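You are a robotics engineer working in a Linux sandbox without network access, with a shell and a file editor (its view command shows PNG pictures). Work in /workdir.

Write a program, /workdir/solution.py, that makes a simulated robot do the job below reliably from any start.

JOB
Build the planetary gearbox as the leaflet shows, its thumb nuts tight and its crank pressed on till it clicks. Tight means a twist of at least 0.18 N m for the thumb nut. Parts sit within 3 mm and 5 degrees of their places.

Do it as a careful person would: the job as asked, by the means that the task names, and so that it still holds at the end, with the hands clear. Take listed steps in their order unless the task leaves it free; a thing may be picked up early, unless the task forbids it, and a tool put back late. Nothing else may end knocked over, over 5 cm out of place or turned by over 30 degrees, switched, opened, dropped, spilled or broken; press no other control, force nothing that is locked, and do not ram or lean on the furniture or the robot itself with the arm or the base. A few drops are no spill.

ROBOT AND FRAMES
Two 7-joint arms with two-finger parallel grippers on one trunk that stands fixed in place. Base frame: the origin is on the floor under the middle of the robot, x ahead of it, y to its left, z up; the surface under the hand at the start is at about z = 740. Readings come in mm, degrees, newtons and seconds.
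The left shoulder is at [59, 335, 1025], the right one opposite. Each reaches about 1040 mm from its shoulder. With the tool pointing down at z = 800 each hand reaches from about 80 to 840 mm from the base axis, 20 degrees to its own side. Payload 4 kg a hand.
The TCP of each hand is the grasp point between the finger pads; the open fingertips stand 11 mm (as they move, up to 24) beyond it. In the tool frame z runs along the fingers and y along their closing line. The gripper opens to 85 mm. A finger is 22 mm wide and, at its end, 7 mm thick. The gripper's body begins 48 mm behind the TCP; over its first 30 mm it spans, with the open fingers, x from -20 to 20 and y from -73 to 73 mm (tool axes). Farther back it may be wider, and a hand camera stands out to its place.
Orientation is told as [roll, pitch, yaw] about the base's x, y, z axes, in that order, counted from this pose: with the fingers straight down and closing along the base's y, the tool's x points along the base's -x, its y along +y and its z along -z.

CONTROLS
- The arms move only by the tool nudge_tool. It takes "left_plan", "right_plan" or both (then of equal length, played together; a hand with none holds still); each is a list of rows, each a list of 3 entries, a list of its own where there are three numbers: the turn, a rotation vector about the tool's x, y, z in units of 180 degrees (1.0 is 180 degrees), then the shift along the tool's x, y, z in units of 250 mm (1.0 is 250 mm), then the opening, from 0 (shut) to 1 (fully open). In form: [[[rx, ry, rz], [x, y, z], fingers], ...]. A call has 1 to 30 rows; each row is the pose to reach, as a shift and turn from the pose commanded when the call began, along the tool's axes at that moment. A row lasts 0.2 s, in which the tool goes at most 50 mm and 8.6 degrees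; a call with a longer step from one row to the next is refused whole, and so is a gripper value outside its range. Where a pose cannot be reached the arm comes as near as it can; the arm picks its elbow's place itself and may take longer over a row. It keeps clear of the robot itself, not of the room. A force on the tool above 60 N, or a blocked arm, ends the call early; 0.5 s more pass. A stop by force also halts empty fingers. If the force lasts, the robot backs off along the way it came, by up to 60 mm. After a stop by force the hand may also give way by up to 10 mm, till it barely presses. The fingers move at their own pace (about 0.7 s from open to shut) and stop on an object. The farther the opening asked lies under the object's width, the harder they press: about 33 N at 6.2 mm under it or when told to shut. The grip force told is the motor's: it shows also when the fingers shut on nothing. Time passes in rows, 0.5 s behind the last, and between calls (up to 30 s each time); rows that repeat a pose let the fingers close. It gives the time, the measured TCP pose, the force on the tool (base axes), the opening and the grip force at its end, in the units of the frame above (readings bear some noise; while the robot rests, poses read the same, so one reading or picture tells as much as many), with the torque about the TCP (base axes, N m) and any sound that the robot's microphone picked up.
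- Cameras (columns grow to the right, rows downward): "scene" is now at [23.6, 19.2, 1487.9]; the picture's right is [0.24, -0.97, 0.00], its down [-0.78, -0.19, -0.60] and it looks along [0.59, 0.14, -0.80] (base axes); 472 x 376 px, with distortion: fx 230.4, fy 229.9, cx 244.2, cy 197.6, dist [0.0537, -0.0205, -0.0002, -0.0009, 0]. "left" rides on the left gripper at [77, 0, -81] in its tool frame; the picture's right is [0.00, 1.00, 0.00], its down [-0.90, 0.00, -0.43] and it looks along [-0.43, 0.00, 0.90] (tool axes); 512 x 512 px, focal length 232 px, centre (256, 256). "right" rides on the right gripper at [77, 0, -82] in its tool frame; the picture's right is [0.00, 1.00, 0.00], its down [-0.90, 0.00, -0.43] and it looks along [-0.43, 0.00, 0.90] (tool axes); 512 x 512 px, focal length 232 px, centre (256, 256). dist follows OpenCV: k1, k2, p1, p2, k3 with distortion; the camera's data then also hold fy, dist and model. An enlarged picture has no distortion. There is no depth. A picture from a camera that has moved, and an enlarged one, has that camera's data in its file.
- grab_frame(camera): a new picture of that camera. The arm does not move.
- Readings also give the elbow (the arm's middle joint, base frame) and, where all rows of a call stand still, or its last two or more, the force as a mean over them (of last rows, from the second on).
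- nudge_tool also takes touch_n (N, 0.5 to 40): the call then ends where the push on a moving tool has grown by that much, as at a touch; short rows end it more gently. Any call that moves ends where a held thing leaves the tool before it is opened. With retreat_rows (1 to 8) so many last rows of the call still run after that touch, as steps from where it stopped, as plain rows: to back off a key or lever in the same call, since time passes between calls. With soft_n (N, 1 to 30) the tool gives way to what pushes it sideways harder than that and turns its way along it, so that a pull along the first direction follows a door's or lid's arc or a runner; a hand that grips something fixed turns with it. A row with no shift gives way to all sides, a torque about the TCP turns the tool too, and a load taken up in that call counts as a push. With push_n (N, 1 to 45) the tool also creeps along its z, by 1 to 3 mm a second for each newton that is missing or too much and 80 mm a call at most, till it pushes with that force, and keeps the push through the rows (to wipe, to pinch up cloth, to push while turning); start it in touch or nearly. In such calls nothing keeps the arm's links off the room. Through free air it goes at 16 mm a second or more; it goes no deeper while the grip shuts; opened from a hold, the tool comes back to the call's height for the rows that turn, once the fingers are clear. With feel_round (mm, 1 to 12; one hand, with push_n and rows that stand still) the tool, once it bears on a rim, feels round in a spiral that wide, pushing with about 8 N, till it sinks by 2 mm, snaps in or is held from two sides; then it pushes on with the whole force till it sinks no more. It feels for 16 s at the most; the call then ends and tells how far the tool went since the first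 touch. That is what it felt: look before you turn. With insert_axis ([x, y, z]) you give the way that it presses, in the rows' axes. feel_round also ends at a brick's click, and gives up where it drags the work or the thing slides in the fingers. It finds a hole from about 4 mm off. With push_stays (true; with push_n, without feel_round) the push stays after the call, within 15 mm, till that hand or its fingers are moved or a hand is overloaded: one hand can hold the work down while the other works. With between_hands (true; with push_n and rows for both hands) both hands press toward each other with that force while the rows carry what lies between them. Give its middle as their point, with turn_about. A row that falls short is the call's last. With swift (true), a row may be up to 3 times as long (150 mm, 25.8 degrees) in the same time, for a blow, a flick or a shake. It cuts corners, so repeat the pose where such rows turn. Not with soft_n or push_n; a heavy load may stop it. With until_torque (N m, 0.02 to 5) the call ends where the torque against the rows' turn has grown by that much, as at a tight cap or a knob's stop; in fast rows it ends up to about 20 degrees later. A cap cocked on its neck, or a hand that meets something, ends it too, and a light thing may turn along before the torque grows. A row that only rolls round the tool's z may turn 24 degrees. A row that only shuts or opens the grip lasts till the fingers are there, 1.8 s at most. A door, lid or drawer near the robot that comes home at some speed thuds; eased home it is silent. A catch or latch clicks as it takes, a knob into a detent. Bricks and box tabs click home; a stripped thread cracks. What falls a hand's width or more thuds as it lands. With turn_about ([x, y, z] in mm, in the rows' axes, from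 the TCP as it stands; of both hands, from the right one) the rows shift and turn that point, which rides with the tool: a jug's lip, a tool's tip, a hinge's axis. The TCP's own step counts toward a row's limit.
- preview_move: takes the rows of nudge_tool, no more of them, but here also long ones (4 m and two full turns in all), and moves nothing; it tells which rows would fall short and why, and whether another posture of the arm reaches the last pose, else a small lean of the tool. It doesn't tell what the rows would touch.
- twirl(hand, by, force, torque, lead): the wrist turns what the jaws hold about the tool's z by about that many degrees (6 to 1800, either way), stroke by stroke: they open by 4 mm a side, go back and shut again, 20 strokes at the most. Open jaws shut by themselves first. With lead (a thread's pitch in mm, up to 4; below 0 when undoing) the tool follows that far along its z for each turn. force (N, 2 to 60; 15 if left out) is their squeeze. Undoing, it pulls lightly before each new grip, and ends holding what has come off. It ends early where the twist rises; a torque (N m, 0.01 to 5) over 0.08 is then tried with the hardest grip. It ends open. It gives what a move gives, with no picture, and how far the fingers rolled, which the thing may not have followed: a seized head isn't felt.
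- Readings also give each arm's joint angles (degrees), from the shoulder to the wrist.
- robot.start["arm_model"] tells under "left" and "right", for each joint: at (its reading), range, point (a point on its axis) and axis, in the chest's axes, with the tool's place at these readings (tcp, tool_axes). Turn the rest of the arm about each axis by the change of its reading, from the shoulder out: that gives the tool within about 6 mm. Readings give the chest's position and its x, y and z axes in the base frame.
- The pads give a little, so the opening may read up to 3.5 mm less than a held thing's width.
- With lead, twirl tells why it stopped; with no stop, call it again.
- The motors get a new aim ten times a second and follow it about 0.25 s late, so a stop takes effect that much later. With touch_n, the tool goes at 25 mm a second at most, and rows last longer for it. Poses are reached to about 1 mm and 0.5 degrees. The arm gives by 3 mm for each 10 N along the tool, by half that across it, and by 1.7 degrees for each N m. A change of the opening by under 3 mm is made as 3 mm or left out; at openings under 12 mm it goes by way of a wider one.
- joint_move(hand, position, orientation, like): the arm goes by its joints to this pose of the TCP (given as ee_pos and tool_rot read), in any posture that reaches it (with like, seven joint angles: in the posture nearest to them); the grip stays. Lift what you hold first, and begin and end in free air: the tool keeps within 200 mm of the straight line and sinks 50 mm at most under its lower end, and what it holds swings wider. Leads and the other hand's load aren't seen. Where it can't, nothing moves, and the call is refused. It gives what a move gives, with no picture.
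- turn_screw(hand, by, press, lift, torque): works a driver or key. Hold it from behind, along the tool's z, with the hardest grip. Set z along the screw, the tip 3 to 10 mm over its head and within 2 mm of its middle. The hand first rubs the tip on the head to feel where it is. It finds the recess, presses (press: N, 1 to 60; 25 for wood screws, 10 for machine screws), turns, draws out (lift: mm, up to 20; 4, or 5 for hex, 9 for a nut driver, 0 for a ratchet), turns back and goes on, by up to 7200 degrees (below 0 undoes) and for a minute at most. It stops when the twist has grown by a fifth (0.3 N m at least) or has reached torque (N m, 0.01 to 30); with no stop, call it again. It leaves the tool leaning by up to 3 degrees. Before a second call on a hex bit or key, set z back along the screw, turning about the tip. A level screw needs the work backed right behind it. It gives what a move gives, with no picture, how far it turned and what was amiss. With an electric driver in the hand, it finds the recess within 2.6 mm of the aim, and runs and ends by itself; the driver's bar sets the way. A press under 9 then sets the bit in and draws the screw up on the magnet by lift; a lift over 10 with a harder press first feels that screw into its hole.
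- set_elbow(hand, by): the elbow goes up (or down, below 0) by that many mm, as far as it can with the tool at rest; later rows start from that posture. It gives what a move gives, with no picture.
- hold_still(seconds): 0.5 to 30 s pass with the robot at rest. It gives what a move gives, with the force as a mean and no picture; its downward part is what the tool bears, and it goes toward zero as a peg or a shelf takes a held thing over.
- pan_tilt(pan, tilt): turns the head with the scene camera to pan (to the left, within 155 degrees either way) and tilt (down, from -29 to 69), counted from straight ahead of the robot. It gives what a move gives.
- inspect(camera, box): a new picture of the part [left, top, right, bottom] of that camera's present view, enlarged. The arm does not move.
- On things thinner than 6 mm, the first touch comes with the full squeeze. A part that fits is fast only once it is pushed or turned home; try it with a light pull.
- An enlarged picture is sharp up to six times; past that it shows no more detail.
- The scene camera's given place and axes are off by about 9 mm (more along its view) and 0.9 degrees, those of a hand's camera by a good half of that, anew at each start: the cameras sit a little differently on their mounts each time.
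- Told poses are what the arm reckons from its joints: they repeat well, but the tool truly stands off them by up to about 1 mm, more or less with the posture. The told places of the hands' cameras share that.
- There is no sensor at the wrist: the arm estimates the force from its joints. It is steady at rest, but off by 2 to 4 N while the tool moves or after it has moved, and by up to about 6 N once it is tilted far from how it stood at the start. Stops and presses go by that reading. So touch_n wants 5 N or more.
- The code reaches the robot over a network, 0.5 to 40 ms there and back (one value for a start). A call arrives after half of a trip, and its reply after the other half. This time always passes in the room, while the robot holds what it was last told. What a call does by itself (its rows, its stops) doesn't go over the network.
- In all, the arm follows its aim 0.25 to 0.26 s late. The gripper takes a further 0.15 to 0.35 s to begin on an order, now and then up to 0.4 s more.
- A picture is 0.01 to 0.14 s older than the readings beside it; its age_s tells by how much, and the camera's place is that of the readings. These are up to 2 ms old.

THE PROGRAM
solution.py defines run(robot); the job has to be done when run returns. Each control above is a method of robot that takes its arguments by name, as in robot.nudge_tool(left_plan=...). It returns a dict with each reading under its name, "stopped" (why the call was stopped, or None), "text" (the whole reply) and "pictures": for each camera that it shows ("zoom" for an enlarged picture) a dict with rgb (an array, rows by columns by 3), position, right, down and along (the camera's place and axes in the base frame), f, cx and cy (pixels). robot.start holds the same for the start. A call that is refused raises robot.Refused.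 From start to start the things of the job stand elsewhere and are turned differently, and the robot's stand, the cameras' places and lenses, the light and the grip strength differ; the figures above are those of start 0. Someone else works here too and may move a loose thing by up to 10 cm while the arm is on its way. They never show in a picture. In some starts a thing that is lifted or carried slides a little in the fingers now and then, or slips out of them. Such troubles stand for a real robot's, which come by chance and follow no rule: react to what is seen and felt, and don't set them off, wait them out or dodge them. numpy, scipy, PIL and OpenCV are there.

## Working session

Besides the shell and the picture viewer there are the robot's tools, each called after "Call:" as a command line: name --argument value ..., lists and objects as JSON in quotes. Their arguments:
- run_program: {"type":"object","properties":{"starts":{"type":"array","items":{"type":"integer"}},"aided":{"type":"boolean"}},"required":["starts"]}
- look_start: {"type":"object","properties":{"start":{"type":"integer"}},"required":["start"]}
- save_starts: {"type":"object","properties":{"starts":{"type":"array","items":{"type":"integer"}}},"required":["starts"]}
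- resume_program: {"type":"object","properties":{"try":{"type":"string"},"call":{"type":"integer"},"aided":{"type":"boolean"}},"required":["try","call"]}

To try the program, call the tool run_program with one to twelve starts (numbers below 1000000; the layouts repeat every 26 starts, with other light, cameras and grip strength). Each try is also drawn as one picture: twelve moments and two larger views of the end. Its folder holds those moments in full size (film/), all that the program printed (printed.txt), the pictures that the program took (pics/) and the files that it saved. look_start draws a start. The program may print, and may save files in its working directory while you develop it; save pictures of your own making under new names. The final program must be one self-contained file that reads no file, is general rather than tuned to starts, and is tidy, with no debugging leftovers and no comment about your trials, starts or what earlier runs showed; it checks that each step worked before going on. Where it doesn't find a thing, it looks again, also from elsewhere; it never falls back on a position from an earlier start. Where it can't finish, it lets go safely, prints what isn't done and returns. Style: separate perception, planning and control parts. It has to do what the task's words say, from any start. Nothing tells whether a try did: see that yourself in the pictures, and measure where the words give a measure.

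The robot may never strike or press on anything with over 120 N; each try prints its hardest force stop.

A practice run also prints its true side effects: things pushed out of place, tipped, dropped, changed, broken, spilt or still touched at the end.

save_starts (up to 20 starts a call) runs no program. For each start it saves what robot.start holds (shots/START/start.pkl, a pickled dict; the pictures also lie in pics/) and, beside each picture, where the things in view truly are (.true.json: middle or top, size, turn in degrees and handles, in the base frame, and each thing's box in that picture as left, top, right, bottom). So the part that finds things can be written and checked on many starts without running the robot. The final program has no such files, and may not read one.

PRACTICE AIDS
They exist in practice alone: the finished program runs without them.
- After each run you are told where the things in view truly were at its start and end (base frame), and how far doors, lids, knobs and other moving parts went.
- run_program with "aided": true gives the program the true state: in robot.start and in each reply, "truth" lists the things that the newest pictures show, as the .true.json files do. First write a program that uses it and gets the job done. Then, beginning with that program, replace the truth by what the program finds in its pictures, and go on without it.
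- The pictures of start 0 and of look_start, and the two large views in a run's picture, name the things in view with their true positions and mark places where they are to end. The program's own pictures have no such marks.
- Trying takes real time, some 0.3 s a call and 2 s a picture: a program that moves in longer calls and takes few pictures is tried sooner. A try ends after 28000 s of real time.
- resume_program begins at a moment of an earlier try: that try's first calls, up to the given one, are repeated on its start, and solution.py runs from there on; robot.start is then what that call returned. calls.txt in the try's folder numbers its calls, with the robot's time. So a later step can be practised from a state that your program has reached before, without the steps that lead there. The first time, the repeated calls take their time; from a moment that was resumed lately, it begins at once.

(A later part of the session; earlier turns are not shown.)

```bash
cd /workdir; cat src/f_plan.py
```

```text
# ======================================================================================
# Planning: what lies where, what an arm can reach, grasps and routes
# ======================================================================================

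UPPER_ARM, FOREARM = 420.7, 314.4
CRUISE_Z = TABLE_Z + 86.0
ROOM_NEEDED, ROOM_ENOUGH = 1.2, 7.0
EASY_REACH, LONGEST_PULL = 688.0, 42.0
TOPPLES = 35.0


def wrist_state(shoulder, tool):
    """With the elbow up: the wrist's distance from the shoulder, its bend, and its roll from mid-range."""
    span = tool.apply([0, 0, -WRIST_LENGTH]) - shoulder
    stretch = float(np.linalg.norm(span))
    along = span / stretch
    upward = UP - along * along[2]
    ahead = (UPPER_ARM ** 2 - FOREARM ** 2 + stretch ** 2) / (2 * stretch)
    elbow = along * ahead + upward / np.linalg.norm(upward) * math.sqrt(max(UPPER_ARM ** 2 - ahead ** 2, 0))
    forearm = (span - elbow) @ tool.R
    return stretch, math.degrees(math.atan2(math.hypot(*forearm[:2]), forearm[2])), bearing_of(forearm)


def reaches(arm, tool):
    stretch, bend, roll = wrist_state(arm.shoulder, tool)
    own_side = tool.apply([0, 0, -WRIST_LENGTH])[1] * np.sign(arm.shoulder[1])
    return 290 <= stretch <= 724 and 15 <= bend <= 110 and abs(roll) <= 152 and own_side > -170


def straight_way(arm, start, goal, step=45.0, turn_step=8.0):
    """Poses on the straight way to a goal, rolling the wrist through the middle of its range."""
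    (facing, tilt), (end_facing, end_tilt) = split_attitude(start.R), split_attitude(goal.R)
    swing = wrap(end_facing - facing)
    roll = wrist_state(arm.shoulder, goal)[2] - wrist_state(arm.shoulder, start)[2]
    swing += 360 * round((roll - swing) / 360)
    count = math.ceil(max(np.linalg.norm(goal.p - start.p) / step, math.hypot(swing, *(end_tilt - tilt)) / turn_step, 1))
    return [Pose(start.p + share * (goal.p - start.p), attitude(facing + share * swing, tilt + share * (end_tilt - tilt)))
            for share in np.arange(1, count + 1) / count]


class Gearbox(Thing):
    """The base with the parts that are on it so far; their poses are in the base's frame."""

    def __init__(self, pose):
        self.fitted = {}
        super().__init__(self.as_kind(), pose)

    def as_kind(self):
        members = [(BASE.shape, Pose())] + [thing.solid for thing in self.fitted.values()]
        return Kind("gearbox", Group(members), "grey", 360, BASE.grips)

    def put(self, step, pose):
        self.fitted[step] = Thing(step.kind, pose)
        self.kind = self.as_kind()

    def turn_of(self, kind):
        """How far the carrier or the sun stands turned from how the leaflet shows it."""
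        return next((wrap(thing.pose.yaw, kind.period) for thing in self.parts(kind)), 0.0)

    def seat_for(self, step):
        """Where a step's part belongs, as the carrier and the gears stand now."""
        seat, carrier = step.seat, self.turn_of(CARRIER)
        if step.kind in (BUSH, PLANET):
            seat = Pose.upright(turn(UP, carrier) @ seat.p, seat.yaw - 2 * carrier)
        elif step.kind is SUN:
            strays = [wrap(thing.pose.yaw - fitted.seat.yaw + 2 * carrier, PLANET.period)
                      for fitted, thing in self.fitted.items() if thing.kind is PLANET]
            seat = Pose.upright(seat.p, 4 * carrier - np.mean(strays))
        elif step.kind is CRANK:
            seat = Pose.upright(seat.p, 4 * carrier + wrap(self.turn_of(SUN) - 4 * carrier, SUN.period))
        return self.pose @ seat

    def refit(self, picture, others):
        """Sees where the gearbox stands and how its carrier is turned; False if it isn't there."""
        shape = self.kind.shape
        for reach, turns in ((4, 1.5), (14, 7.5)):
            pose, _ = search_pose(shape, self.pose, picture, shift_grid(reach, 0.6 + reach / 20), steps_within(turns, 1.5), others)
            pose, support = fit_pose(shape, pose, [picture], (2, 2, 1, 0.15, 0.15, 2), 1.2, others, about=UP * 40)
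            if support > 0.52:
                self.pose = Pose.upright(pose.apply(UP * 40) - UP * 40, pose.yaw)
                turning = self.parts(CARRIER, BUSH, PLANET)
                if turning:
                    still = [(thing.kind.shape, pose @ thing.pose) for thing in self.fitted.values() if thing not in turning]
                    group, cover = Group(thing.solid for thing in turning), [(BASE.shape, pose), *still, *others]
                    self.turn_parts(turning, fit_carrier(group, pose, picture, cover))
                return True
        return False

    def parts(self, *kinds):
        return [thing for thing in self.fitted.values() if thing.kind in kinds]

    def turn_parts(self, things, angle):
        """Notes that some parts have turned about the shaft."""
        for thing in things:
            thing.pose = Pose.upright((0, 0, 0), angle) @ thing.pose
        self.kind = self.as_kind()

    def crank(self, angle):
        """Notes that the sun has been turned; the planets roll round it in the ring."""
        for planet in self.parts(PLANET):
            planet.pose = planet.pose.turned(turn(UP, -0.75 * angle))
        self.turn_parts(self.parts(CARRIER, BUSH, PLANET), angle / 4)
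        self.turn_parts(self.parts(SUN), angle)


class Bench:
    """All that is known of the table: loose parts, the gearbox and the obstacles."""

    def __init__(self):
        self.things, self.gearbox, self.obstacles = [], None, ObstacleMap()

    @property
    def everything(self):
        return self.things + [self.gearbox] * (self.gearbox is not None)

    def take_in(self, overviews):
        """Adds what the pictures show. Of two sightings of one place, the better one stands."""
        kinds = [self.gearbox.kind if kind is BASE and self.gearbox else kind for kind in KINDS]
        sightings = sorted((thing for view in overviews for thing in view.parts(kinds)), key=lambda thing: -thing.rating)
        kept = []
        for thing in sightings:
            if not any(self.same_place(thing, other) for other in kept) \
                    and (thing.rating > 0.6 or not any(view.rules_out(thing) for view in overviews)):
                kept.append(thing)
        bases = [thing for thing in kept if thing.kind.colours == BASE.colours and thing.rating > 0.5]
        if bases:
            self.gearbox = self.gearbox or Gearbox(bases[0].pose)
            self.gearbox.pose = bases[0].pose
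        loose = [thing for thing in kept if thing.kind.colours != BASE.colours and not self.is_on_base(thing.middle)]
        self.things = loose + [old for old in self.things if not any(self.same_place(old, thing) for thing in loose)
                               and not any(view.rules_out(old) for view in overviews)]
        for view in overviews:
            self.obstacles.carve(view, [thing.solid for thing in self.everything if thing.rating > 0.5])

    @staticmethod
    def same_place(first, second):
        return level_distance(first.middle, second.middle) < 0.6 * (first.kind.radius + second.kind.radius) \
            if first.kind is second.kind else level_distance(first.middle, second.middle) < 12

    def is_on_base(self, point):
        return self.gearbox is not None and BASE.shape.distance(self.gearbox.pose.local([[*point[:2], TABLE_Z + 5]]))[0] < 0

    def loose(self, kind):
        """The best seen parts of a kind, as many as are still to be fitted."""
        return sorted((thing for thing in self.things if thing.kind is kind), key=lambda thing: -thing.rating)[:self.needed(kind)]

    def needed(self, kind):
        return sum(step.kind is kind and step not in self.gearbox.fitted for step in LEAFLET)

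    def lacks(self, kind):
        return sum(thing.rating > 0.45 for thing in self.loose(kind)) < self.needed(kind)

    def holding_only(self, thing):
        """The bench as it would be with just one loose part on it."""
        bench = copy.copy(self)
        bench.things = [thing]
        return bench

    def room(self, points, without=None):
        """The distance from the points to all but the table top and one thing, up to what is enough."""
        room = min(self.obstacles.room(points) - 2, ROOM_ENOUGH)
        for thing in self.everything:
            shape = thing.kind.shape
            near = points[((points - thing.middle) ** 2).sum(1) < (shape.radius + ROOM_ENOUGH) ** 2]
            if thing is not without and len(near):
                room = min(room, float(shape.distance(thing.pose.local(near)).min()))
        return room

    def room_for_hand(self, tools, opening, without=None):
        fingers, body = hand_points(round(opening))
        body = np.vstack([tool.apply(body) for tool in tools])
        points = np.vstack([body] + [tool.apply(fingers) for tool in tools])
        return min(self.room(points[points[:, 2] < TABLE_Z + ObstacleMap.CEILING], without), body[:, 2].min() - TABLE_Z - 6)


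class Grasp:
    """The tool's pose in a part's frame, and the width between the fingers. Deep and narrow grasps are the better ones."""

    def __init__(self, tool, width, depth=0.0):
        self.tool, self.width, self.merit = tool, width, depth / 5 - width / 50
        self.opening, self.release = width + 12, width + 7


def closing_lines(grip, pose, spacing):
    """The level lines along which the fingers can close on a grip."""
    axis = pose.R[:, 2]
    if grip.closing is None and abs(axis[2]) > 0.94:
        return [heading(bearing_of(pose.R[:, 0]) + angle) for angle in np.arange(7.5, 360, spacing)]
    line = np.cross(axis, UP) if grip.closing is None else pose.R @ grip.closing
    return [heading(bearing_of(line)), -heading(bearing_of(line))] if abs(line[2]) < 0.25 else []


def fits_round(kind, tool, width, taken, set_down):
    """Whether the fingers keep off the rest of a part and off the table; the part may be let go from a little above it."""
    fingers = tool.apply(hand_points(round(width + 2))[0])
    at_first, at_last = ((fingers @ pose.R[2]).min() - (kind.shape.points @ pose.R[2]).min() for pose in (taken, set_down))
    return at_first > 1.3 and at_last > -4.2 and kind.shape.distance(fingers).min() > 0.3


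def grasps_of(thing, grips, tilt=0.0, tumble=0.0, spacing=15.0):
    """The deepest grasp for each closing line. The hand is tilted about that line, and may then tumble the part about it."""
    to_part = thing.pose.inverse()
    for grip in grips:
        holds = itertools.product(np.linspace(grip.depth, 2.2, 4), steps_within(7.5, 2.5) if tilt else [0])
        holds = sorted(holds, key=lambda hold: abs(hold[1]) / 3 - hold[0])
        for line in closing_lines(grip, thing.pose, spacing):
            along = turn(line, tilt) @ -UP
            axes = np.array([np.cross(line, along), line, along]).T
            for depth, offset in holds:
                tool = to_part @ Pose(thing.pose.apply(grip.point) - axes @ [offset, 0, fingertip(grip.width) - depth], axes)
                if fits_round(thing.kind, tool, grip.width, thing.pose, thing.pose.turned(turn(line, tumble))):
                    yield Grasp(tool, grip.width, depth)
                    break


def hover_for(tool, lowest):
    """The pose over a tool pose at which a point now at the given height is at cruising height."""
    return tool.raised(max(CRUISE_Z - lowest, 25.0))


def room_to_come(bench, arm, grasp, pose, kind, opening, without=None):
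    """The room that the hand has on its way down to a part in a pose; below zero if it is out of reach."""
    tool = pose @ grasp.tool
    if not (reaches(arm, tool) and reaches(arm, hover_for(tool, pose.apply(kind.shape.points)[:, 2].min()))):
        return -math.inf
    return bench.room_for_hand([tool], opening, without)


def comfort(arm, tool):
    """A small penalty for a wrist that is rolled far."""
    return abs(wrist_state(arm.shoulder, tool)[2]) / 200


def like_poses(kind, pose):
    """The poses in which a part looks the same."""
    return [pose @ Pose.upright((0, 0, 0), angle) for angle in np.arange(0, 360, kind.period or 15)]


def nearest_like(kind, pose, yaw):
    """The pose in which a part looks the same and which is turned most nearly to a yaw."""
    return Pose.upright(pose.p, yaw + (wrap(pose.yaw - yaw, kind.period) if kind.period else 0))


def best_seating(bench, arm, grasp, step, seat):
    """Of the like poses on a seat, the one that leaves the hand most room; and that room."""
    ranked = []
    for pose in like_poses(step.kind, seat):
        tool = pose.raised(step.short) @ grasp.tool
        if reaches(arm, tool) and reaches(arm, hover_for(tool, pose.p[2] + step.short)):
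            room = bench.room_for_hand([tool], grasp.release)
            ranked.append((room - comfort(arm, tool), room, pose))
    _, room, pose = max(ranked, key=lambda entry: entry[0], default=(0, -math.inf, seat))
    return pose, room


def plan_direct(bench, arm, thing, step):
    """A grasp from straight above with which a standing part can be taken and seated, or None."""
    if thing.pose.lean > 10:
        return None
    kind, ranked, at_seat = thing.kind, [], {}
    for score, grasp in ranked_grasps(bench, arm, thing, grasps_of(thing, kind.grips)):
        alike = grasp if kind.outline_turns else round(bearing_of(grasp.tool.R[:, 1]) % (kind.period or 15))
        if alike not in at_seat:
            at_seat[alike] = best_seating(bench, arm, grasp, step, bench.gearbox.seat_for(step))[1]
        if at_seat[alike] > -5:
            ranked.append((score + 2 * at_seat[alike], grasp))
    return max(ranked, key=lambda entry: entry[0])[1] if ranked else None


def free_spots(bench, thing, near):
    """Spots of bare table with room for a part and the fingers, beginning near a point."""
    spots = [(x, y) for x in range(330, 660, 40) for y in range(-240, 560, 40)]
    reach = thing.kind.shape.radius + 32
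    patch = np.c_[np.vstack([circle(r, count=24) for r in np.linspace(4, reach, 6)]), np.full(144, TABLE_Z + 5)]
    for spot in sorted(spots, key=lambda spot: level_distance(spot, near)):
        points = patch + [*spot, 0]
        if bench.obstacles.is_bare(points) and bench.room(points, without=thing) > 5:
            yield spot


def plan_setting_down(bench, arm, thing, grasp, axes, near, will_do=lambda pose: True):
    """A free pose with these axes, turned any way about the vertical, that the hand can bring a part to; or None."""
    def cost(pose):
        _, bend, roll = wrist_state(arm.shoulder, pose @ grasp.tool)
        return level_distance(pose.p, near) / 200 + (roll / 130) ** 4 + (bend / 90) ** 4

    spots = list(itertools.islice(free_spots(bench, thing, near), 60))
    turned = [thing.kind.resting(turn(UP, yaw) @ axes, (0, 0)) for yaw in range(0, 360, 30)]
    for pose in sorted((pose.shifted([*spot, 0]) for spot in spots for pose in turned), key=cost):
        if room_to_come(bench, arm, grasp, pose, thing.kind, grasp.opening, without=thing) > 5 and will_do(pose):
            return pose
    return None


def ranked_grasps(bench, arm, thing, grasps):
    rooms = [(room_to_come(bench, arm, grasp, thing.pose, thing.kind, grasp.opening, without=thing), grasp) for grasp in grasps]
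    scores = [(room + grasp.merit - comfort(arm, thing.pose @ grasp.tool), grasp) for room, grasp in rooms if room >= ROOM_NEEDED]
    return sorted(scores, key=lambda entry: -entry[0])


def righting_grasps(thing):
    """Grasps that turn a lying part up to stand, or an upturned one onto its side, each with the axes that it then has.

    The hand can do little more than a quarter turn; from there a part drops onto its foot by itself.
    """
    lean, grips, found = thing.pose.lean, thing.kind.grips + thing.kind.spare_grips, {}
    turn_by = min(lean, 95) if lean < 150 else 180 - thing.kind.tumbles[0]
    for share, sign in itertools.product((0.5, 0.42, 0.58), (1, -1)):
        for grasp in grasps_of(thing, grips, -sign * share * turn_by, sign * turn_by, spacing=30):
            axes = turn((thing.pose @ grasp.tool).R[:, 1], sign * turn_by) @ thing.pose.R
            if abs(Pose(R=axes).lean - (lean - turn_by)) < 12:
                found[grasp] = upright_axes(axes) if Pose(R=axes).lean < 10 else axes
    return found


def handiness(bench, arms, kind, axes):
    """The test of whether a part that lies as the axes tell, turned any way, is handy in a pose.

    A lying part is handy if an arm can right it, a standing one if the first arm reaches it from straight above.
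    The crank has but one way to sit, so the wrist has to be free to take it from either side.
    """
    thing = Thing(kind, Pose(R=axes))
    if thing.pose.lean > TOPPLES:
        grasps = righting_grasps(thing)
        return lambda pose: any(room_to_come(bench, arm, grasp, pose, kind, grasp.opening) > 3 for arm in arms for grasp in grasps)
    grasps = list(grasps_of(thing, CRANK.grips)) if kind is CRANK else []
    return lambda pose: level_distance(pose.apply(kind.shape.middle), arms[0].shoulder) + kind.radius < EASY_REACH \
        and all(comfort(arms[0], pose @ grasp.tool) < 0.68 for grasp in grasps)


def plan_righting(bench, arms, thing, near):
    """An arm, a grasp and a free pose that bring a lying part nearer to standing; or None."""
    grasps = righting_grasps(thing)
    for arm in arms:
        for _, grasp in ranked_grasps(bench, arm, thing, grasps)[:5]:
            axes = grasps[grasp]
            pose = plan_setting_down(bench, arm, thing, grasp, axes, near, handiness(bench, arms, thing.kind, axes))
            if pose:
                return arm, grasp, pose
    return None


def fetching_grasps(bench, arms, thing):
    """Arms with grasps that lift a part as it lies, the best first; the hand is tilted no more than need be."""
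    options, grips = [], thing.kind.grips + thing.kind.spare_grips
    for tilt, spacing in ((0, 15), (12, 15), (24, 7.5), (33, 3.75), (39, 3.75), (45, 3.75)):
        grasps = [grasp for sign in {tilt, -tilt} for grasp in grasps_of(thing, grips, sign, spacing=spacing)]
        for arm in arms:
            options += [(room - tilt / 12, arm, grasp) for room, grasp in ranked_grasps(bench, arm, thing, grasps)[:4]]
        if options and max(option[0] for option in options) > ROOM_ENOUGH - 2 - tilt / 12:
            break
    return [(arm, grasp) for _, arm, grasp in sorted(options, key=lambda option: -option[0])]


def plan_fetching(bench, arms, thing, near, away_from=None):
    """An arm, a grasp and a free pose that bring a part, as it lies, to where it is handy; or None."""
    is_handy = handiness(bench, arms, thing.kind, thing.pose.R)

    def will_do(pose):
        return (away_from is None or level_distance(pose.p, away_from.middle) > 110) and is_handy(pose)

    for arm, grasp in fetching_grasps(bench, arms, thing)[:8]:
        pose = plan_setting_down(bench, arm, thing, grasp, thing.pose.R, near, will_do)
        if pose:
            return arm, grasp, pose
    return None


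def parts_in_way(bench, arms, thing):
    """The loose parts that keep the hands from a part."""
    for arm, grasp in fetching_grasps(bench.holding_only(thing), arms, thing)[:3]:
        for other in bench.things:
            if other is not thing and room_to_come(bench.holding_only(other), arm, grasp, thing.pose, thing.kind, grasp.opening) < ROOM_NEEDED:
                yield other


def plan_pull(bench, arm):
    """A short slide of the base that brings its posts into easy reach, and the parts in its way; or None if they are."""
    base = bench.gearbox.pose
    excess = max(level_distance(base.apply([*at, 0]), arm.shoulder) for at in around(POST_CIRCLE, POST_ANGLES)) - EASY_REACH
    if excess < 12:
        return None
    options = []
    for swing in (0, -15, 15, -30, 30):
        shift = heading(bearing_of(arm.shoulder - base.p) + swing) * min(excess / math.cos(math.radians(swing)), LONGEST_PULL)
        in_way = [thing for thing in bench.things
                  if min(BASE.shape.distance(base.shifted(shift * share).local(thing.points)).min() for share in (0.5, 1)) < 8]
        options.append((shift, in_way))
    return min(options, key=lambda option: len(option[1]))


def plan_route(bench, arm, goal):
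    """Poses that lead to a goal over or round all that is known. A loaded hand goes gently."""
    def drawn_in(pose, back, rise, sideways):
        inward = (arm.shoulder - pose.p) * [1, sideways, 0]
        spare = max(level_distance(pose.p, arm.shoulder) - 380, 0)
        return pose.shifted(inward / np.linalg.norm(inward) * min(back, spare) + UP * rise)

    best, step = None, 18.0 if arm.load else 45.0
    for detour in (None, (30, 45, 1), (120, 45, 1), (120, 45, 0), (220, 90, 1), (220, 90, 0)):
        stops = [arm.pose, drawn_in(arm.pose, *detour), drawn_in(goal, *detour), goal] if detour else [arm.pose, goal]
        way = [pose for start, end in zip(stops, stops[1:]) for pose in straight_way(arm, start, end, step)]
        room = bench.room_for_hand(way, arm.opening)
        if arm.load:
            room = min(room, bench.room(np.vstack([pose.apply(arm.load.points[::7]) for pose in way])))
        if room > 4:
            return way
        if best is None or room > best[0] + 0.5:
            best = room, way
    return best[1]


def camera_over(arm, point, axes, height, offset=(0.0, 0.0)):
    """The tool pose that holds the camera at a height over a point, offset along the tool's x and y."""
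    return Pose(np.asarray(point, float) + UP * height + axes[:, :2] @ offset * [1, 1, 0] - axes @ arm.mount.p, axes)


def plan_view(bench, arm, point, height):
    """A pose from which the camera sees a point from above, or None."""
    outward = bearing_of(point - arm.shoulder)
    for tilt, back in ((15, 0), (5, 0), (25, 0), (25, 70), (40, 40), (40, 130), (45, 220)):
        for facing in (0.0, outward):
            tool = camera_over(arm, point, attitude(facing, tilt_toward(facing, tilt)), height, (-back, 0))
            if reaches(arm, tool) and bench.room_for_hand([tool], arm.FULL_OPENING) > 5:
                return tool
    return None


def plan_close_views(bench, arm, point):
    """Poses from which an empty hand sees a point of the gearbox from three sides."""
    outward = bearing_of(point - arm.shoulder)
    tools = [Pose([*point[:2], CRUISE_Z + 40], attitude(outward + swing)) for swing in (0, 110, -110)]
    return [tool for tool in tools if reaches(arm, tool) and bench.room_for_hand([tool], arm.opening) > 5]


def plan_calibration(bench, arm):
    """Standing parts, each with poses from which to see it from many sides; round parts come first."""
    views = ((0, 200, 0, 0), (0, 190, 130, 0), (0, 320, 10, 110), (-115, 200, 20, -70), (-115, 190, 120, 0),
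             (115, 200, 20, 70), (115, 190, 120, 0))
    order = (BEARING, PLANET, BUSH, SPACER, NUT, SUN, CARRIER, BRIDGE, RING)
    standing = [thing for thing in bench.things if thing.kind in order and thing.pose.lean < 5 and thing.rating > 0.45]
    for thing in sorted(standing, key=lambda thing: 60 * order.index(thing.kind) + level_distance(thing.middle, arm.shoulder)):
        outward = bearing_of(thing.middle - arm.shoulder)
        tools = [camera_over(arm, thing.pose.p, attitude(outward + swing), height, offset) for swing, height, *offset in views]
        if all(reaches(arm, tool) for tool in tools) and bench.room_for_hand(tools, arm.FULL_OPENING) > 5:
            yield thing, tools
```

```bash
cd /workdir; cat src/g_control.py; head -c 20000 src/h_job.py
```

```text
# ======================================================================================
# Control: one arm with its gripper and its camera
# ======================================================================================

class Setback(Exception):
    """Something did not go as planned, and can be tried again. The places tell where to look."""

    def __init__(self, message, *places):
        super().__init__(message)
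        self.places = places


class Arm:
    FULL_OPENING = 85.0
    ELBOW_UP = [0, 20, 0, 90, 0, 70, 0]

    def __init__(self, robot, side):
        self.robot, self.side = robot, side
        self.sounds, self.at_rest = [], True
        start = robot.start
        mounting, hinge = np.asarray(start["arm_model"][side]["point"])[:2]
        self.shoulder = start["chest position"] + np.r_[mounting[:2], hinge[2]] @ np.asarray(start["chest axes"])
        self.read(start)
        self.opening, self.load, self.held_width = self.width, None, 0.0
        self.lens = start["pictures"][side]
        axes = np.array([self.lens["right"], self.lens["down"], self.lens["along"]], float).T
        self.mount = self.pose.inverse() @ Pose(self.lens["position"], Rotation.from_matrix(axes).as_matrix())
        aside = 50 * np.sign(self.shoulder[1])
        self.rest = Pose(self.shoulder + 340 * heading(aside), attitude(aside))

    def read(self, reply):
        turned = Rotation.from_euler("xyz", reply[self.side + "_tool_rot"], degrees=True).as_matrix()
        self.pose = Pose(reply[self.side + "_ee_pos"], turned @ TOOL_DOWN)
        self.width = float(reply[self.side + "_width"])
        self.reply = reply

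    def call(self, control, **arguments):
        """Uses a control that moves or holds the arm; returns why it was stopped, or None."""
        try:
            self.read(getattr(self.robot, control)(**arguments))
        except self.robot.Refused as refusal:
            raise Setback(f"the {self.side} arm refused: {refusal}") from refusal
        self.sounds.append(str(self.reply.get("heard") or ""))
        self.at_rest = control == "hold_still"
        return self.reply["stopped"]

    def follow(self, poses, **options):
        """Goes through the poses, one a row; returns why it was stopped, or None."""
        for first in range(0, len(poses), 30):
            here = self.pose.inverse()
            fingers = min(self.opening / self.FULL_OPENING, 1.0)
            rows = [[(rotation_vector(step.R) / 180).tolist(), (step.p / 250).tolist(), fingers]
                    for step in (here @ pose for pose in poses[first:first + 30])]
            if self.call("nudge_tool", **{self.side + "_plan": rows}, **options):
                return self.reply["stopped"]
        return None

    def move(self, *goals, step=45.0, **options):
        way = [self.pose]
        for goal in goals:
            way += straight_way(self, way[-1], goal, step)
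        return self.follow(way[1:], **options)

    def go(self, goal, step=25.0):
        """Moves, and makes up what is left over: after a push, the arm's aim lies beyond where it stands."""
        for _ in range(4):
            if self.is_at(goal, 1.5, 0.8):
                break
            stopped = self.move(goal, step=step)
            if stopped:
                return stopped
        return None

    def feel_toward(self, goal, force=8.0):
        """Moves slowly; True if it ended at a touch. The tool is left barely pressing."""
        if self.move(goal, step=2.2, touch_n=force):
            return True
        lag = self.pose.p - goal.p
        touched = np.linalg.norm(lag) > 2.0
        if touched:
            self.move(self.pose.shifted(0.8 * lag))
        return touched

    def push(self, force, **options):
        """Pushes along the fingers."""
        self.follow([self.pose] * 6, push_n=force, **options)

    def twirl(self, angle, torque):
        """Screws the held thing in, or out if the angle is below zero; returns the twist (N m) that stopped it, or 0."""
        stopped = self.call("twirl", hand=self.side, by=angle, lead=math.copysign(1.0, angle), torque=torque) or ""
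        self.opening = self.width
        told = re.search(r"(\d+\.\d+) N m", stopped)
        if "nothing" in stopped:
            raise Setback("the fingers found nothing to turn", self.pose.p)
        return float(told[1]) if told else torque if "torque" in stopped else 0.0

    @property
    def lowest(self):
        """The height of the lowest point of the fingertips or of the load."""
        tips = self.pose.apply([[side, 0, fingertip(self.width)] for side in (-11, 11)])
        return float(np.vstack([tips, self.pose.apply(self.load.points) if self.load else tips])[:, 2].min())

    def is_at(self, pose, distance=6.0, angle=2.5):
        return np.linalg.norm(self.pose.p - pose.p) < distance and angle_between(self.pose.R, pose.R) < angle

    def set_fingers(self, opening):
        self.opening = opening
        self.follow([self.pose] * 2)

    def unwind(self, pose):
        """Goes by the joints to a pose, in the posture with the elbow up and the wrist in mid-range."""
        angles = Rotation.from_matrix(pose.R @ TOOL_DOWN).as_euler("xyz", degrees=True)
        self.call("joint_move", hand=self.side, position=pose.p.tolist(), orientation=angles.tolist(), like=self.ELBOW_UP)

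    @property
    def whole_view(self):
        return Picture(self.lens, self, self.pose, self.width)

    def picture(self, centre, side):
        """An enlarged picture of a square of the camera's view, taken once the arm has come to rest."""
        if not self.at_rest:
            self.call("hold_still", seconds=1.0)
        size = self.whole_view.size
        side = round(np.clip(side, size[0] / 6 + 1, size[0]))
        left, top = np.clip(np.round(centre - side / 2), 0, size - side).astype(int).tolist()
        reply = self.robot.inspect(camera=self.side, box=[left, top, left + side, top + side])
        return Picture(reply["pictures"]["zoom"], self, self.pose, self.width)

    def picture_of(self, points, margin):
        """An enlarged picture that holds the points, with a margin in mm."""
        view = self.whole_view
        pixels = np.clip(view.project(points), 0, view.size)
        low, high = pixels.min(0), pixels.max(0)
        return self.picture((low + high) / 2, (high - low).max() + 2 * margin / view.pixel_size(points.mean(0)))

    def overview(self, point):
        """A wide picture of the table round a point, kept above the fingers as far as may be."""
        return Overview(self.picture(self.whole_view.project(point) - [0, 63], 300))


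# ======================================================================================
# Control: getting about, looking, taking and setting down
# ======================================================================================

STATIONS = ((420, -210), (720, -210), (570, -50), (400, 130), (570, 130), (740, 130), (570, 290), (720, 450), (420, 450))
FURTHER_STATIONS = ((350, -60), (570, -340), (820, -100), (790, 290), (570, 570), (350, 300))
STAGING = np.array([410.0, 60.0])


class Unfinished(Exception):
    """The job cannot go on."""


class Hands:
    """Both arms at the bench."""

    def __init__(self, robot):
        self.left, self.right = self.arms = Arm(robot, "left"), Arm(robot, "right")
        self.bench = Bench()
        self.working = self.left

    # ---- getting about ----

    def rise(self, arm):
        """Lifts a hand to cruising height."""
        if arm.lowest < CRUISE_Z - 5:
            arm.go(arm.pose.raised(CRUISE_Z - arm.lowest))
            self.check_hold(arm)

    def travel(self, arm, goal):
        """Takes a hand to a goal at cruising height, with the other arm out of the way."""
        if arm is not self.working:
            self.travel(self.working, self.working.rest)
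            self.working = arm
        if arm.is_at(goal, 0.1, 0.1):
            return
        self.rise(arm)
        for _ in range(2):
            stopped = arm.follow(plan_route(self.bench, arm, goal)) or arm.go(goal)
            self.check_hold(arm)
            if stopped:
                raise Setback(f"the {arm.side} arm was stopped on its way: {stopped}")
            if arm.is_at(goal):
                return
            arm.move(arm.pose.raised(max(TABLE_Z + 230 - arm.pose.p[2], 0)))
            arm.unwind(arm.rest)
        raise Setback(f"the {arm.side} arm fell short of its goal")

    def check_hold(self, arm):
        if arm.load and arm.width < arm.held_width - 4:
            load, arm.load = arm.load, None
            raise Setback(f"the {load.kind.name} slipped out of the fingers", arm.pose.p)

    # ---- looking ----

    def look_over(self, spots, height=370.0):
        """Wide pictures from above the spots, each by the arm that is nearer."""
        views = []
        for spot in spots:
            point = np.array([spot[0], spot[1], TABLE_Z])
            for arm in sorted(self.arms, key=lambda arm: level_distance(point, arm.shoulder)):
                tool = plan_view(self.bench, arm, point, height)
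                if tool:
                    self.rise(arm)
                    arm.opening = arm.FULL_OPENING
                    self.travel(arm, tool)
                    views.append(arm.overview(point))
                    break
        return views

    def calibrate(self, arm):
        """Finds where the camera sits on the hand, by seeing one part from many sides."""
        for thing, tools in itertools.islice(plan_calibration(self.bench, arm), 5):
            sightings = []
            for tool in tools:
                self.travel(arm, tool)
                picture = arm.picture_of(thing.points, 16)
                pose, _ = settle(thing.kind, thing.pose, picture, 14, turns=4)
                pose, support = fit_pose(thing.kind.shape, pose, [picture], (2, 2, 8, 0, 0, 3 if thing.kind.period else 0), 2.0)
                if support > 0.55:
                    sightings.append((arm.pose, picture.camera.local(pose.apply(UP * thing.kind.height))))
            if len(sightings) >= 6:
                mount, miss = calibrate_mount(arm, sightings, TABLE_Z + thing.kind.height)
                if miss < 0.6:
                    arm.mount = mount
                    return
        raise Unfinished(f"the {arm.side} camera could not be checked against a part")

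    def survey(self):
        for arm in self.arms:
            arm.unwind(arm.rest)
        views = self.look_over(STATIONS)
        self.bench.take_in(views)
        for arm in self.arms:
            self.calibrate(arm)
        self.bench = Bench()
        self.bench.take_in(views)
        for spots, height in ((FURTHER_STATIONS, 370), (STATIONS, 430)):
            if self.bench.gearbox is None:
                self.bench.take_in(self.look_over(spots, height))
        if self.bench.gearbox is None:
            raise Unfinished("the base was not found")

    def locate(self, arm, thing):
        """Sees closely where a loose part is."""
        others = [other.solid for other in self.bench.everything
                  if other is not thing and level_distance(other.middle, thing.middle) < other.kind.radius + thing.kind.radius + 40]
        picture = arm.picture_of(thing.points, 8)
        pose, support = settle(thing.kind, thing.pose, picture, 6, 8 if thing.pose.lean < 10 else 16, others)
        other_way = turned_over(thing.kind, pose, picture, others)
        if other_way:
            thing.pose = other_way
            raise Setback(f"the {thing.kind.name} lies the other way round")
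        if support < 0.48:
            self.bench.things.remove(thing)
            raise Setback(f"the {thing.kind.name} is not where it was", thing.middle)
        thing.pose, thing.rating = pose, 1.0

    def locate_load(self, arm, others=()):
        """Sees how the held part sits in the fingers; returns how far (mm) it has shifted there."""
        load = arm.load
        expected = arm.pose @ load.pose
        picture = arm.picture_of(expected.apply(load.kind.shape.points), 7)
        pose, support = fit_held(load.kind, expected, picture, others)
        if support < 0.45:
            raise Setback(f"the {load.kind.name} is not seen in the fingers")
        shift = np.linalg.norm(pose.apply(load.kind.shape.points) - expected.apply(load.kind.shape.points), axis=1).max()
        load.pose = arm.pose.inverse() @ (with_hexagon_right(pose, picture) if load.kind is SUN else pose)
        return float(shift)

    def locate_gearbox(self, arm, others=()):
        gearbox = self.bench.gearbox
        picture = arm.picture_of(gearbox.points[gearbox.points[:, 2] > TABLE_Z + PLATE_TOP + 1], 20)
        if arm.load:
            others = [*others, (arm.load.kind.shape, arm.pose @ arm.load.pose)]
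        if not gearbox.refit(picture, others):
            raise Setback("the gearbox is not where it was", gearbox.middle)

    # ---- handling ----

    def close_on(self, arm, thing, grasp):
        """Comes down from over a thing that was just seen, and pinches it."""
        tool = thing.pose @ grasp.tool
        if self.bench.room_for_hand([tool], grasp.opening, without=thing) < 0.3:
            raise Setback(f"there is no room to take the {thing.kind.name} this way")
        if not arm.move(tool.raised(0.75 * (arm.pose.p[2] - tool.p[2])), tool.raised(6), step=10.0, touch_n=8):
            arm.feel_toward(tool)
        if not arm.is_at(tool, 2.5):
            raise Setback(f"the fingers met something at the {thing.kind.name}", thing.middle)
        arm.set_fingers(0.0)
        if not -3.5 < arm.width - grasp.width < 2.5:
            arm.set_fingers(max(grasp.opening, arm.width + 6))
            raise Setback(f"the fingers missed the {thing.kind.name}", thing.middle)

    def take(self, arm, thing, grasp):
        self.rise(arm)
        arm.opening = grasp.opening
        self.travel(arm, hover_for(thing.pose @ grasp.tool, thing.points[:, 2].min()))
        self.locate(arm, thing)
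        self.close_on(arm, thing, grasp)
        held = arm.pose.inverse() @ thing.pose
        held.p[1] = grasp.tool.inverse().p[1]
        arm.load, arm.held_width = Thing(thing.kind, held), arm.width
        self.bench.things.remove(thing)
        self.rise(arm)

    def let_go(self, arm, opening):
        arm.load = None
        arm.set_fingers(opening)
        arm.go(hover_for(arm.pose, arm.lowest - 4))

    def set_down(self, arm, pose):
        """Puts the held part on the table."""
        load = arm.load
        self.travel(arm, hover_for(pose @ load.pose.inverse(), TABLE_Z))
        with contextlib.suppress(Setback):
            self.locate_load(arm)
        tool = pose @ load.pose.inverse()
        if not arm.move(tool.raised(68), tool.raised(8), step=10.0, touch_n=8):
            arm.feel_toward(tool.raised(-3.5), 6)
        self.check_hold(arm)
        released = arm.pose @ load.pose
        if arm.lowest > TABLE_Z + 6:
            self.bench.obstacles.block(released.apply(load.kind.shape.points))
            raise Setback(f"something lies where the {load.kind.name} was to be set down", released.p)
        self.let_go(arm, arm.held_width + 12)
        axes = upright_axes(pose.R) if pose.lean < TOPPLES else pose.R
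        self.bench.things.append(Thing(load.kind, load.kind.resting(axes, released.apply(load.kind.shape.middle))))

    def free_hand(self, arm):
        """Puts whatever a hand holds on a free spot, the way up that it is nearest to."""
        for _ in range(3):
            if arm.load is None:
                return
            try:
                self.rise(arm)
                thing = Thing(arm.load.kind, arm.pose @ arm.load.pose)
                axes = upright_axes(thing.pose.R) if thing.pose.lean < TOPPLES else thing.pose.R
                grasp = Grasp(arm.load.pose.inverse(), arm.held_width)
                pose = plan_setting_down(self.bench, arm, thing, grasp, axes, STAGING)
                if pose:
                    self.set_down(arm, pose)
            except Setback as setback:
                print(setback)

    def carry(self, thing, plan):
        """Follows a plan that moves a loose part; False if there is none."""
        if plan:
            arm, grasp, pose = plan
            self.take(arm, thing, grasp)
            self.set_down(arm, pose)
        return bool(plan)

    def fetch(self, thing):
        """Brings a part a step nearer to standing in easy reach, or clears the way to it; False if neither can be done."""
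        bench, arms = self.bench, self.arms
        return thing.pose.lean > 10 and self.carry(thing, plan_righting(bench, arms, thing, STAGING)) \
            or self.carry(thing, plan_fetching(bench, arms, thing, STAGING)) \
            or any(self.carry(other, plan_fetching(bench, arms, other, STAGING, thing)) for other in parts_in_way(bench, arms, thing))


# ======================================================================================
# The job
# ======================================================================================

NUT_TORQUE, TIGHT_ENOUGH = 0.3, 0.22
ATTEMPTS = 9


class Builder(Hands):
    """Follows the leaflet. The left hand assembles; the right one fetches what lies on its side."""

    def bring_base_near(self):
        """Slides the base a little toward the left shoulder, if a post is at the end of the arm's reach."""
        arm, gearbox = self.left, self.bench.gearbox
        pull = plan_pull(self.bench, arm)
        if pull is None:
            return
        shift, in_way = pull
        for thing in in_way:
            if not self.fetch(thing):
                raise Setback(f"the {thing.kind.name} is in the base's way", thing.middle)
        grasps = (ranked_grasps(self.bench, arm, gearbox, grasps_of(gearbox, [grip])) for grip in BASE.grips)
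        grasp = next((ranked[0][1] for ranked in grasps if ranked), None)
        if grasp is None:
            return
        arm.opening = grasp.opening
        self.travel(arm, hover_for(gearbox.pose @ grasp.tool, TABLE_Z + 20))
        self.locate_gearbox(arm)
        self.close_on(arm, gearbox, grasp)
        before = arm.pose
        arm.move(before.shifted(shift), step=3.0, touch_n=25)
        self.let_go(arm, grasp.opening)
        gearbox.pose = gearbox.pose.shifted((arm.pose.p - before.p) * [1, 1, 0])
        self.bench.take_in(self.look_over([gearbox.middle]))

    def make_ready(self, step):
        """A part for the step, and a grasp with which the left hand can take it and seat it."""
        for _ in range(5):
            things = sorted(self.bench.loose(step.kind), key=lambda thing: level_distance(thing.middle, self.left.shoulder))
            things = [thing for thing in things if thing.rating > 0.45] or things
            if not things:
                raise Setback(f"no {step.kind.name} is in sight")
            for thing in things:
                grasp = plan_direct(self.bench, self.left, thing, step)
                if grasp:
                    return thing, grasp
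            if not any(self.fetch(thing) for thing in things):
                sides = [thing.middle + [0, side, 0] for thing in things for side in (0, 60, -60)]
                raise Setback(f"there is no way to take the {step.kind.name}", *sides)
        raise Setback(f"the {step.kind.name} could not be made ready")

    def see_hexagon(self):
        """Sees how the sun's hexagon is turned, while the hand is still empty."""
        arm, gearbox = self.left, self.bench.gearbox
        for view in plan_close_views(self.bench, arm, gearbox.pose.p):
            self.travel(arm, view)
            self.locate_gearbox(arm)
            sun = gearbox.pose @ gearbox.parts(SUN)[0].pose
            angle, support = fit_hexagon(sun, arm.picture_of(sun.apply(SUN_HEXAGON.points), 10))
            if support > 0.45:
                gearbox.turn_parts(gearbox.parts(SUN), angle)
                return

    def aim(self, step, patient):
        """Brings the held part over its seat and looks at both; returns the tool pose that seats it."""
        arm, gearbox = self.left, self.bench.gearbox
        grasp = Grasp(arm.load.pose.inverse(), arm.held_width)
        pose, _ = best_seating(self.bench, arm, grasp, step, gearbox.seat_for(step))
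        self.travel(arm, hover_for(pose @ grasp.tool, pose.p[2]))
        if self.locate_load(arm) > 2.5 and patient:
            raise Setback(f"the {step.kind.name} has slid in the fingers")
        self.locate_gearbox(arm)
        pose = nearest_like(step.kind, gearbox.seat_for(step), (arm.pose @ arm.load.pose).yaw)
        if step.kind is SUN:
            pose, _ = best_seating(self.bench, arm, Grasp(arm.load.pose.inverse(), arm.held_width), step, pose)
        return pose @ arm.load.pose.inverse()

    def lower(self, step, tool):
        """Lowers the held part along its pin, feeling its way; True once it is down."""
        arm = self.left
        axis = (tool @ arm.load.pose).p
        arm.go(tool.raised(max(arm.pose.p[2] - tool.p[2], step.travel + 12)))
        arm.move(tool.raised(step.travel + 9), tool.raised(step.travel + 3.5), step=10.0, touch_n=8)
        for force, twist in ((8, 0), (11, 0), (11, 1), (11, -1), (14, 0)):
            self.check_hold(arm)
            turned = tool.turned(turn(UP, twist * step.wiggle), axis)
            arm.feel_toward(turned.raised(step.short - force / 2 + 2.5), force)
            self.check_hold(arm)
            above = arm.pose.p[2] - tool.p[2]
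            if above > max(step.travel - 2, step.short + 1.6) and force > 8:
                arm.push(10, feel_round=3.5)
                above = arm.pose.p[2] - tool.p[2]
            if above < step.short + 1.6:
                self.check_hold(arm)
                return True
            if above < step.travel - 2:
                tool = tool.shifted((arm.pose.p - turned.p) * [1, 1, 0])
        return False

    def seat(self, step, patient):
        """Puts the held part on its seat, and sees that it is there before the fingers open."""
        arm, gearbox = self.left, self.bench.gearbox
        for _ in range(2):
            if self.lower(step, self.aim(step, patient)):
                self.locate_load(arm, [gearbox.solid])
                self.locate_gearbox(arm)
                held, seat = arm.pose @ arm.load.pose, gearbox.seat_for(step)
                if held.p[2] - seat.p[2] < step.short + 3 and level_distance(held.p, seat.p) < 3:
                    return
            self.rise(arm)
        raise Setback(f"the {step.kind.name} does not go onto its seat", gearbox.middle)

    def turn_crank_home(self):
        """Turns the held crank, and the gears with it, to stand as the leaflet shows."""
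        arm, gearbox = self.left, self.bench.gearbox
        crank = arm.pose @ arm.load.pose
        before = arm.pose
        goal = before.turned(turn(UP, wrap(gearbox.pose.yaw - crank.yaw)), crank.p)
        arm.follow(straight_way(arm, before, goal, turn_step=3.0), until_torque=0.6)
        gearbox.crank(rotation_vector(arm.pose.R @ before.R.T)[2])

    def tighten(self):
        """Runs the held nut down its post; True if the twist rose high enough."""
        arm, twist = self.left, 0.0
        arm.load = None
        for _ in range(6):
            twist = arm.twirl(40 if twist else 1800, NUT_TORQUE)
            if twist >= TIGHT_ENOUGH:
                return True
        return False

    def see_on_seat(self, step, views=()):
        """Looks, from several sides if need be, for a part on its pin; True if it is there.

        It then counts as fitted if it sits right, and as loose if it has to be seated anew.
        """
        arm, gearbox = self.left, self.bench.gearbox
        for view in [*views, *plan_close_views(self.bench, arm, gearbox.seat_for(step).p)]:
            self.travel(arm, view)
            self.locate_gearbox(arm, [(step.kind.shape, gearbox.seat_for(step))])
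            seat = gearbox.seat_for(step)
            picture = arm.picture_of(seat.apply(step.kind.shape.points), 14)
            seen, support = fit_on_pin(step.kind, seat, step.travel, picture, [gearbox.solid])
            if support > 0.55:
                out_of_mesh = step.kind is PLANET and abs(wrap(seen.yaw - seat.yaw, PLANET.period)) > 5
                if seen.p[2] - seat.p[2] > 2.2 or seen.lean > 4 or out_of_mesh:
                    self.bench.things.append(Thing(step.kind, seen))
                else:
                    gearbox.put(step, gearbox.pose.inverse() @ Pose.upright(seat.p, seen.yaw))
                return True
        return False

    def press_crank(self):
        """Presses the crank's hub with the shut fingertips till it clicks."""
        arm, gearbox = self.left, self.bench.gearbox
        axes = min((attitude(gearbox.pose.yaw + side) for side in (90, -90)), key=lambda axes: comfort(arm, Pose(gearbox.middle, axes)))
        home = UP * (CRANK_HOME + CRANK_CAP + fingertip(0))
        arm.opening = 0.0
        self.travel(arm, Pose(gearbox.pose.apply(home), axes).raised(35))
        self.locate_gearbox(arm)
        tool = Pose(gearbox.pose.apply(home), axes)
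        arm.move(tool.raised(30), tool.raised(7), step=10.0, touch_n=8)
        arm.feel_toward(tool.raised(-2), 6)
        for force in (18, 26, 32, 38, 44):
            if not self.has_clicked and arm.is_at(tool, 5):
                arm.push(force)
        arm.go(tool.raised(30))
        if not self.has_clicked:
            raise Setback("the crank did not click", gearbox.middle)

    @property
    def has_clicked(self):
        return any("snap" in sound or "click" in sound for sound in self.left.sounds)

    def fit(self, step, patient):
        arm = self.left
        self.bring_base_near()
        if step.kind is CRANK:
            self.see_hexagon()
        thing, grasp = self.make_ready(step)
        self.take(arm, thing, grasp)
        arm.sounds.clear()
        self.seat(step, patient)
        if step.kind is CRANK:
            self.turn_crank_home()
        tight = step.kind is not NUT or self.tighten()
        self.let_go(arm, max(grasp.release, arm.width))
        if not self.see_on_seat(step, [arm.pose]):
            raise Setback(f"the {step.kind.name} is not on its seat", self.bench.gearbox.middle)
        if step not in self.bench.gearbox.fitted:
            raise Setback(f"the {step.kind.name} does not sit right")
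        if not tight:
            raise Unfinished(f"{step.label} did not get tight")

    def recover(self, step, setback):
        """Frees the hands, and looks again till the step's parts are known once more."""
        for arm in self.arms:
            self.free_hand(arm)
    
```

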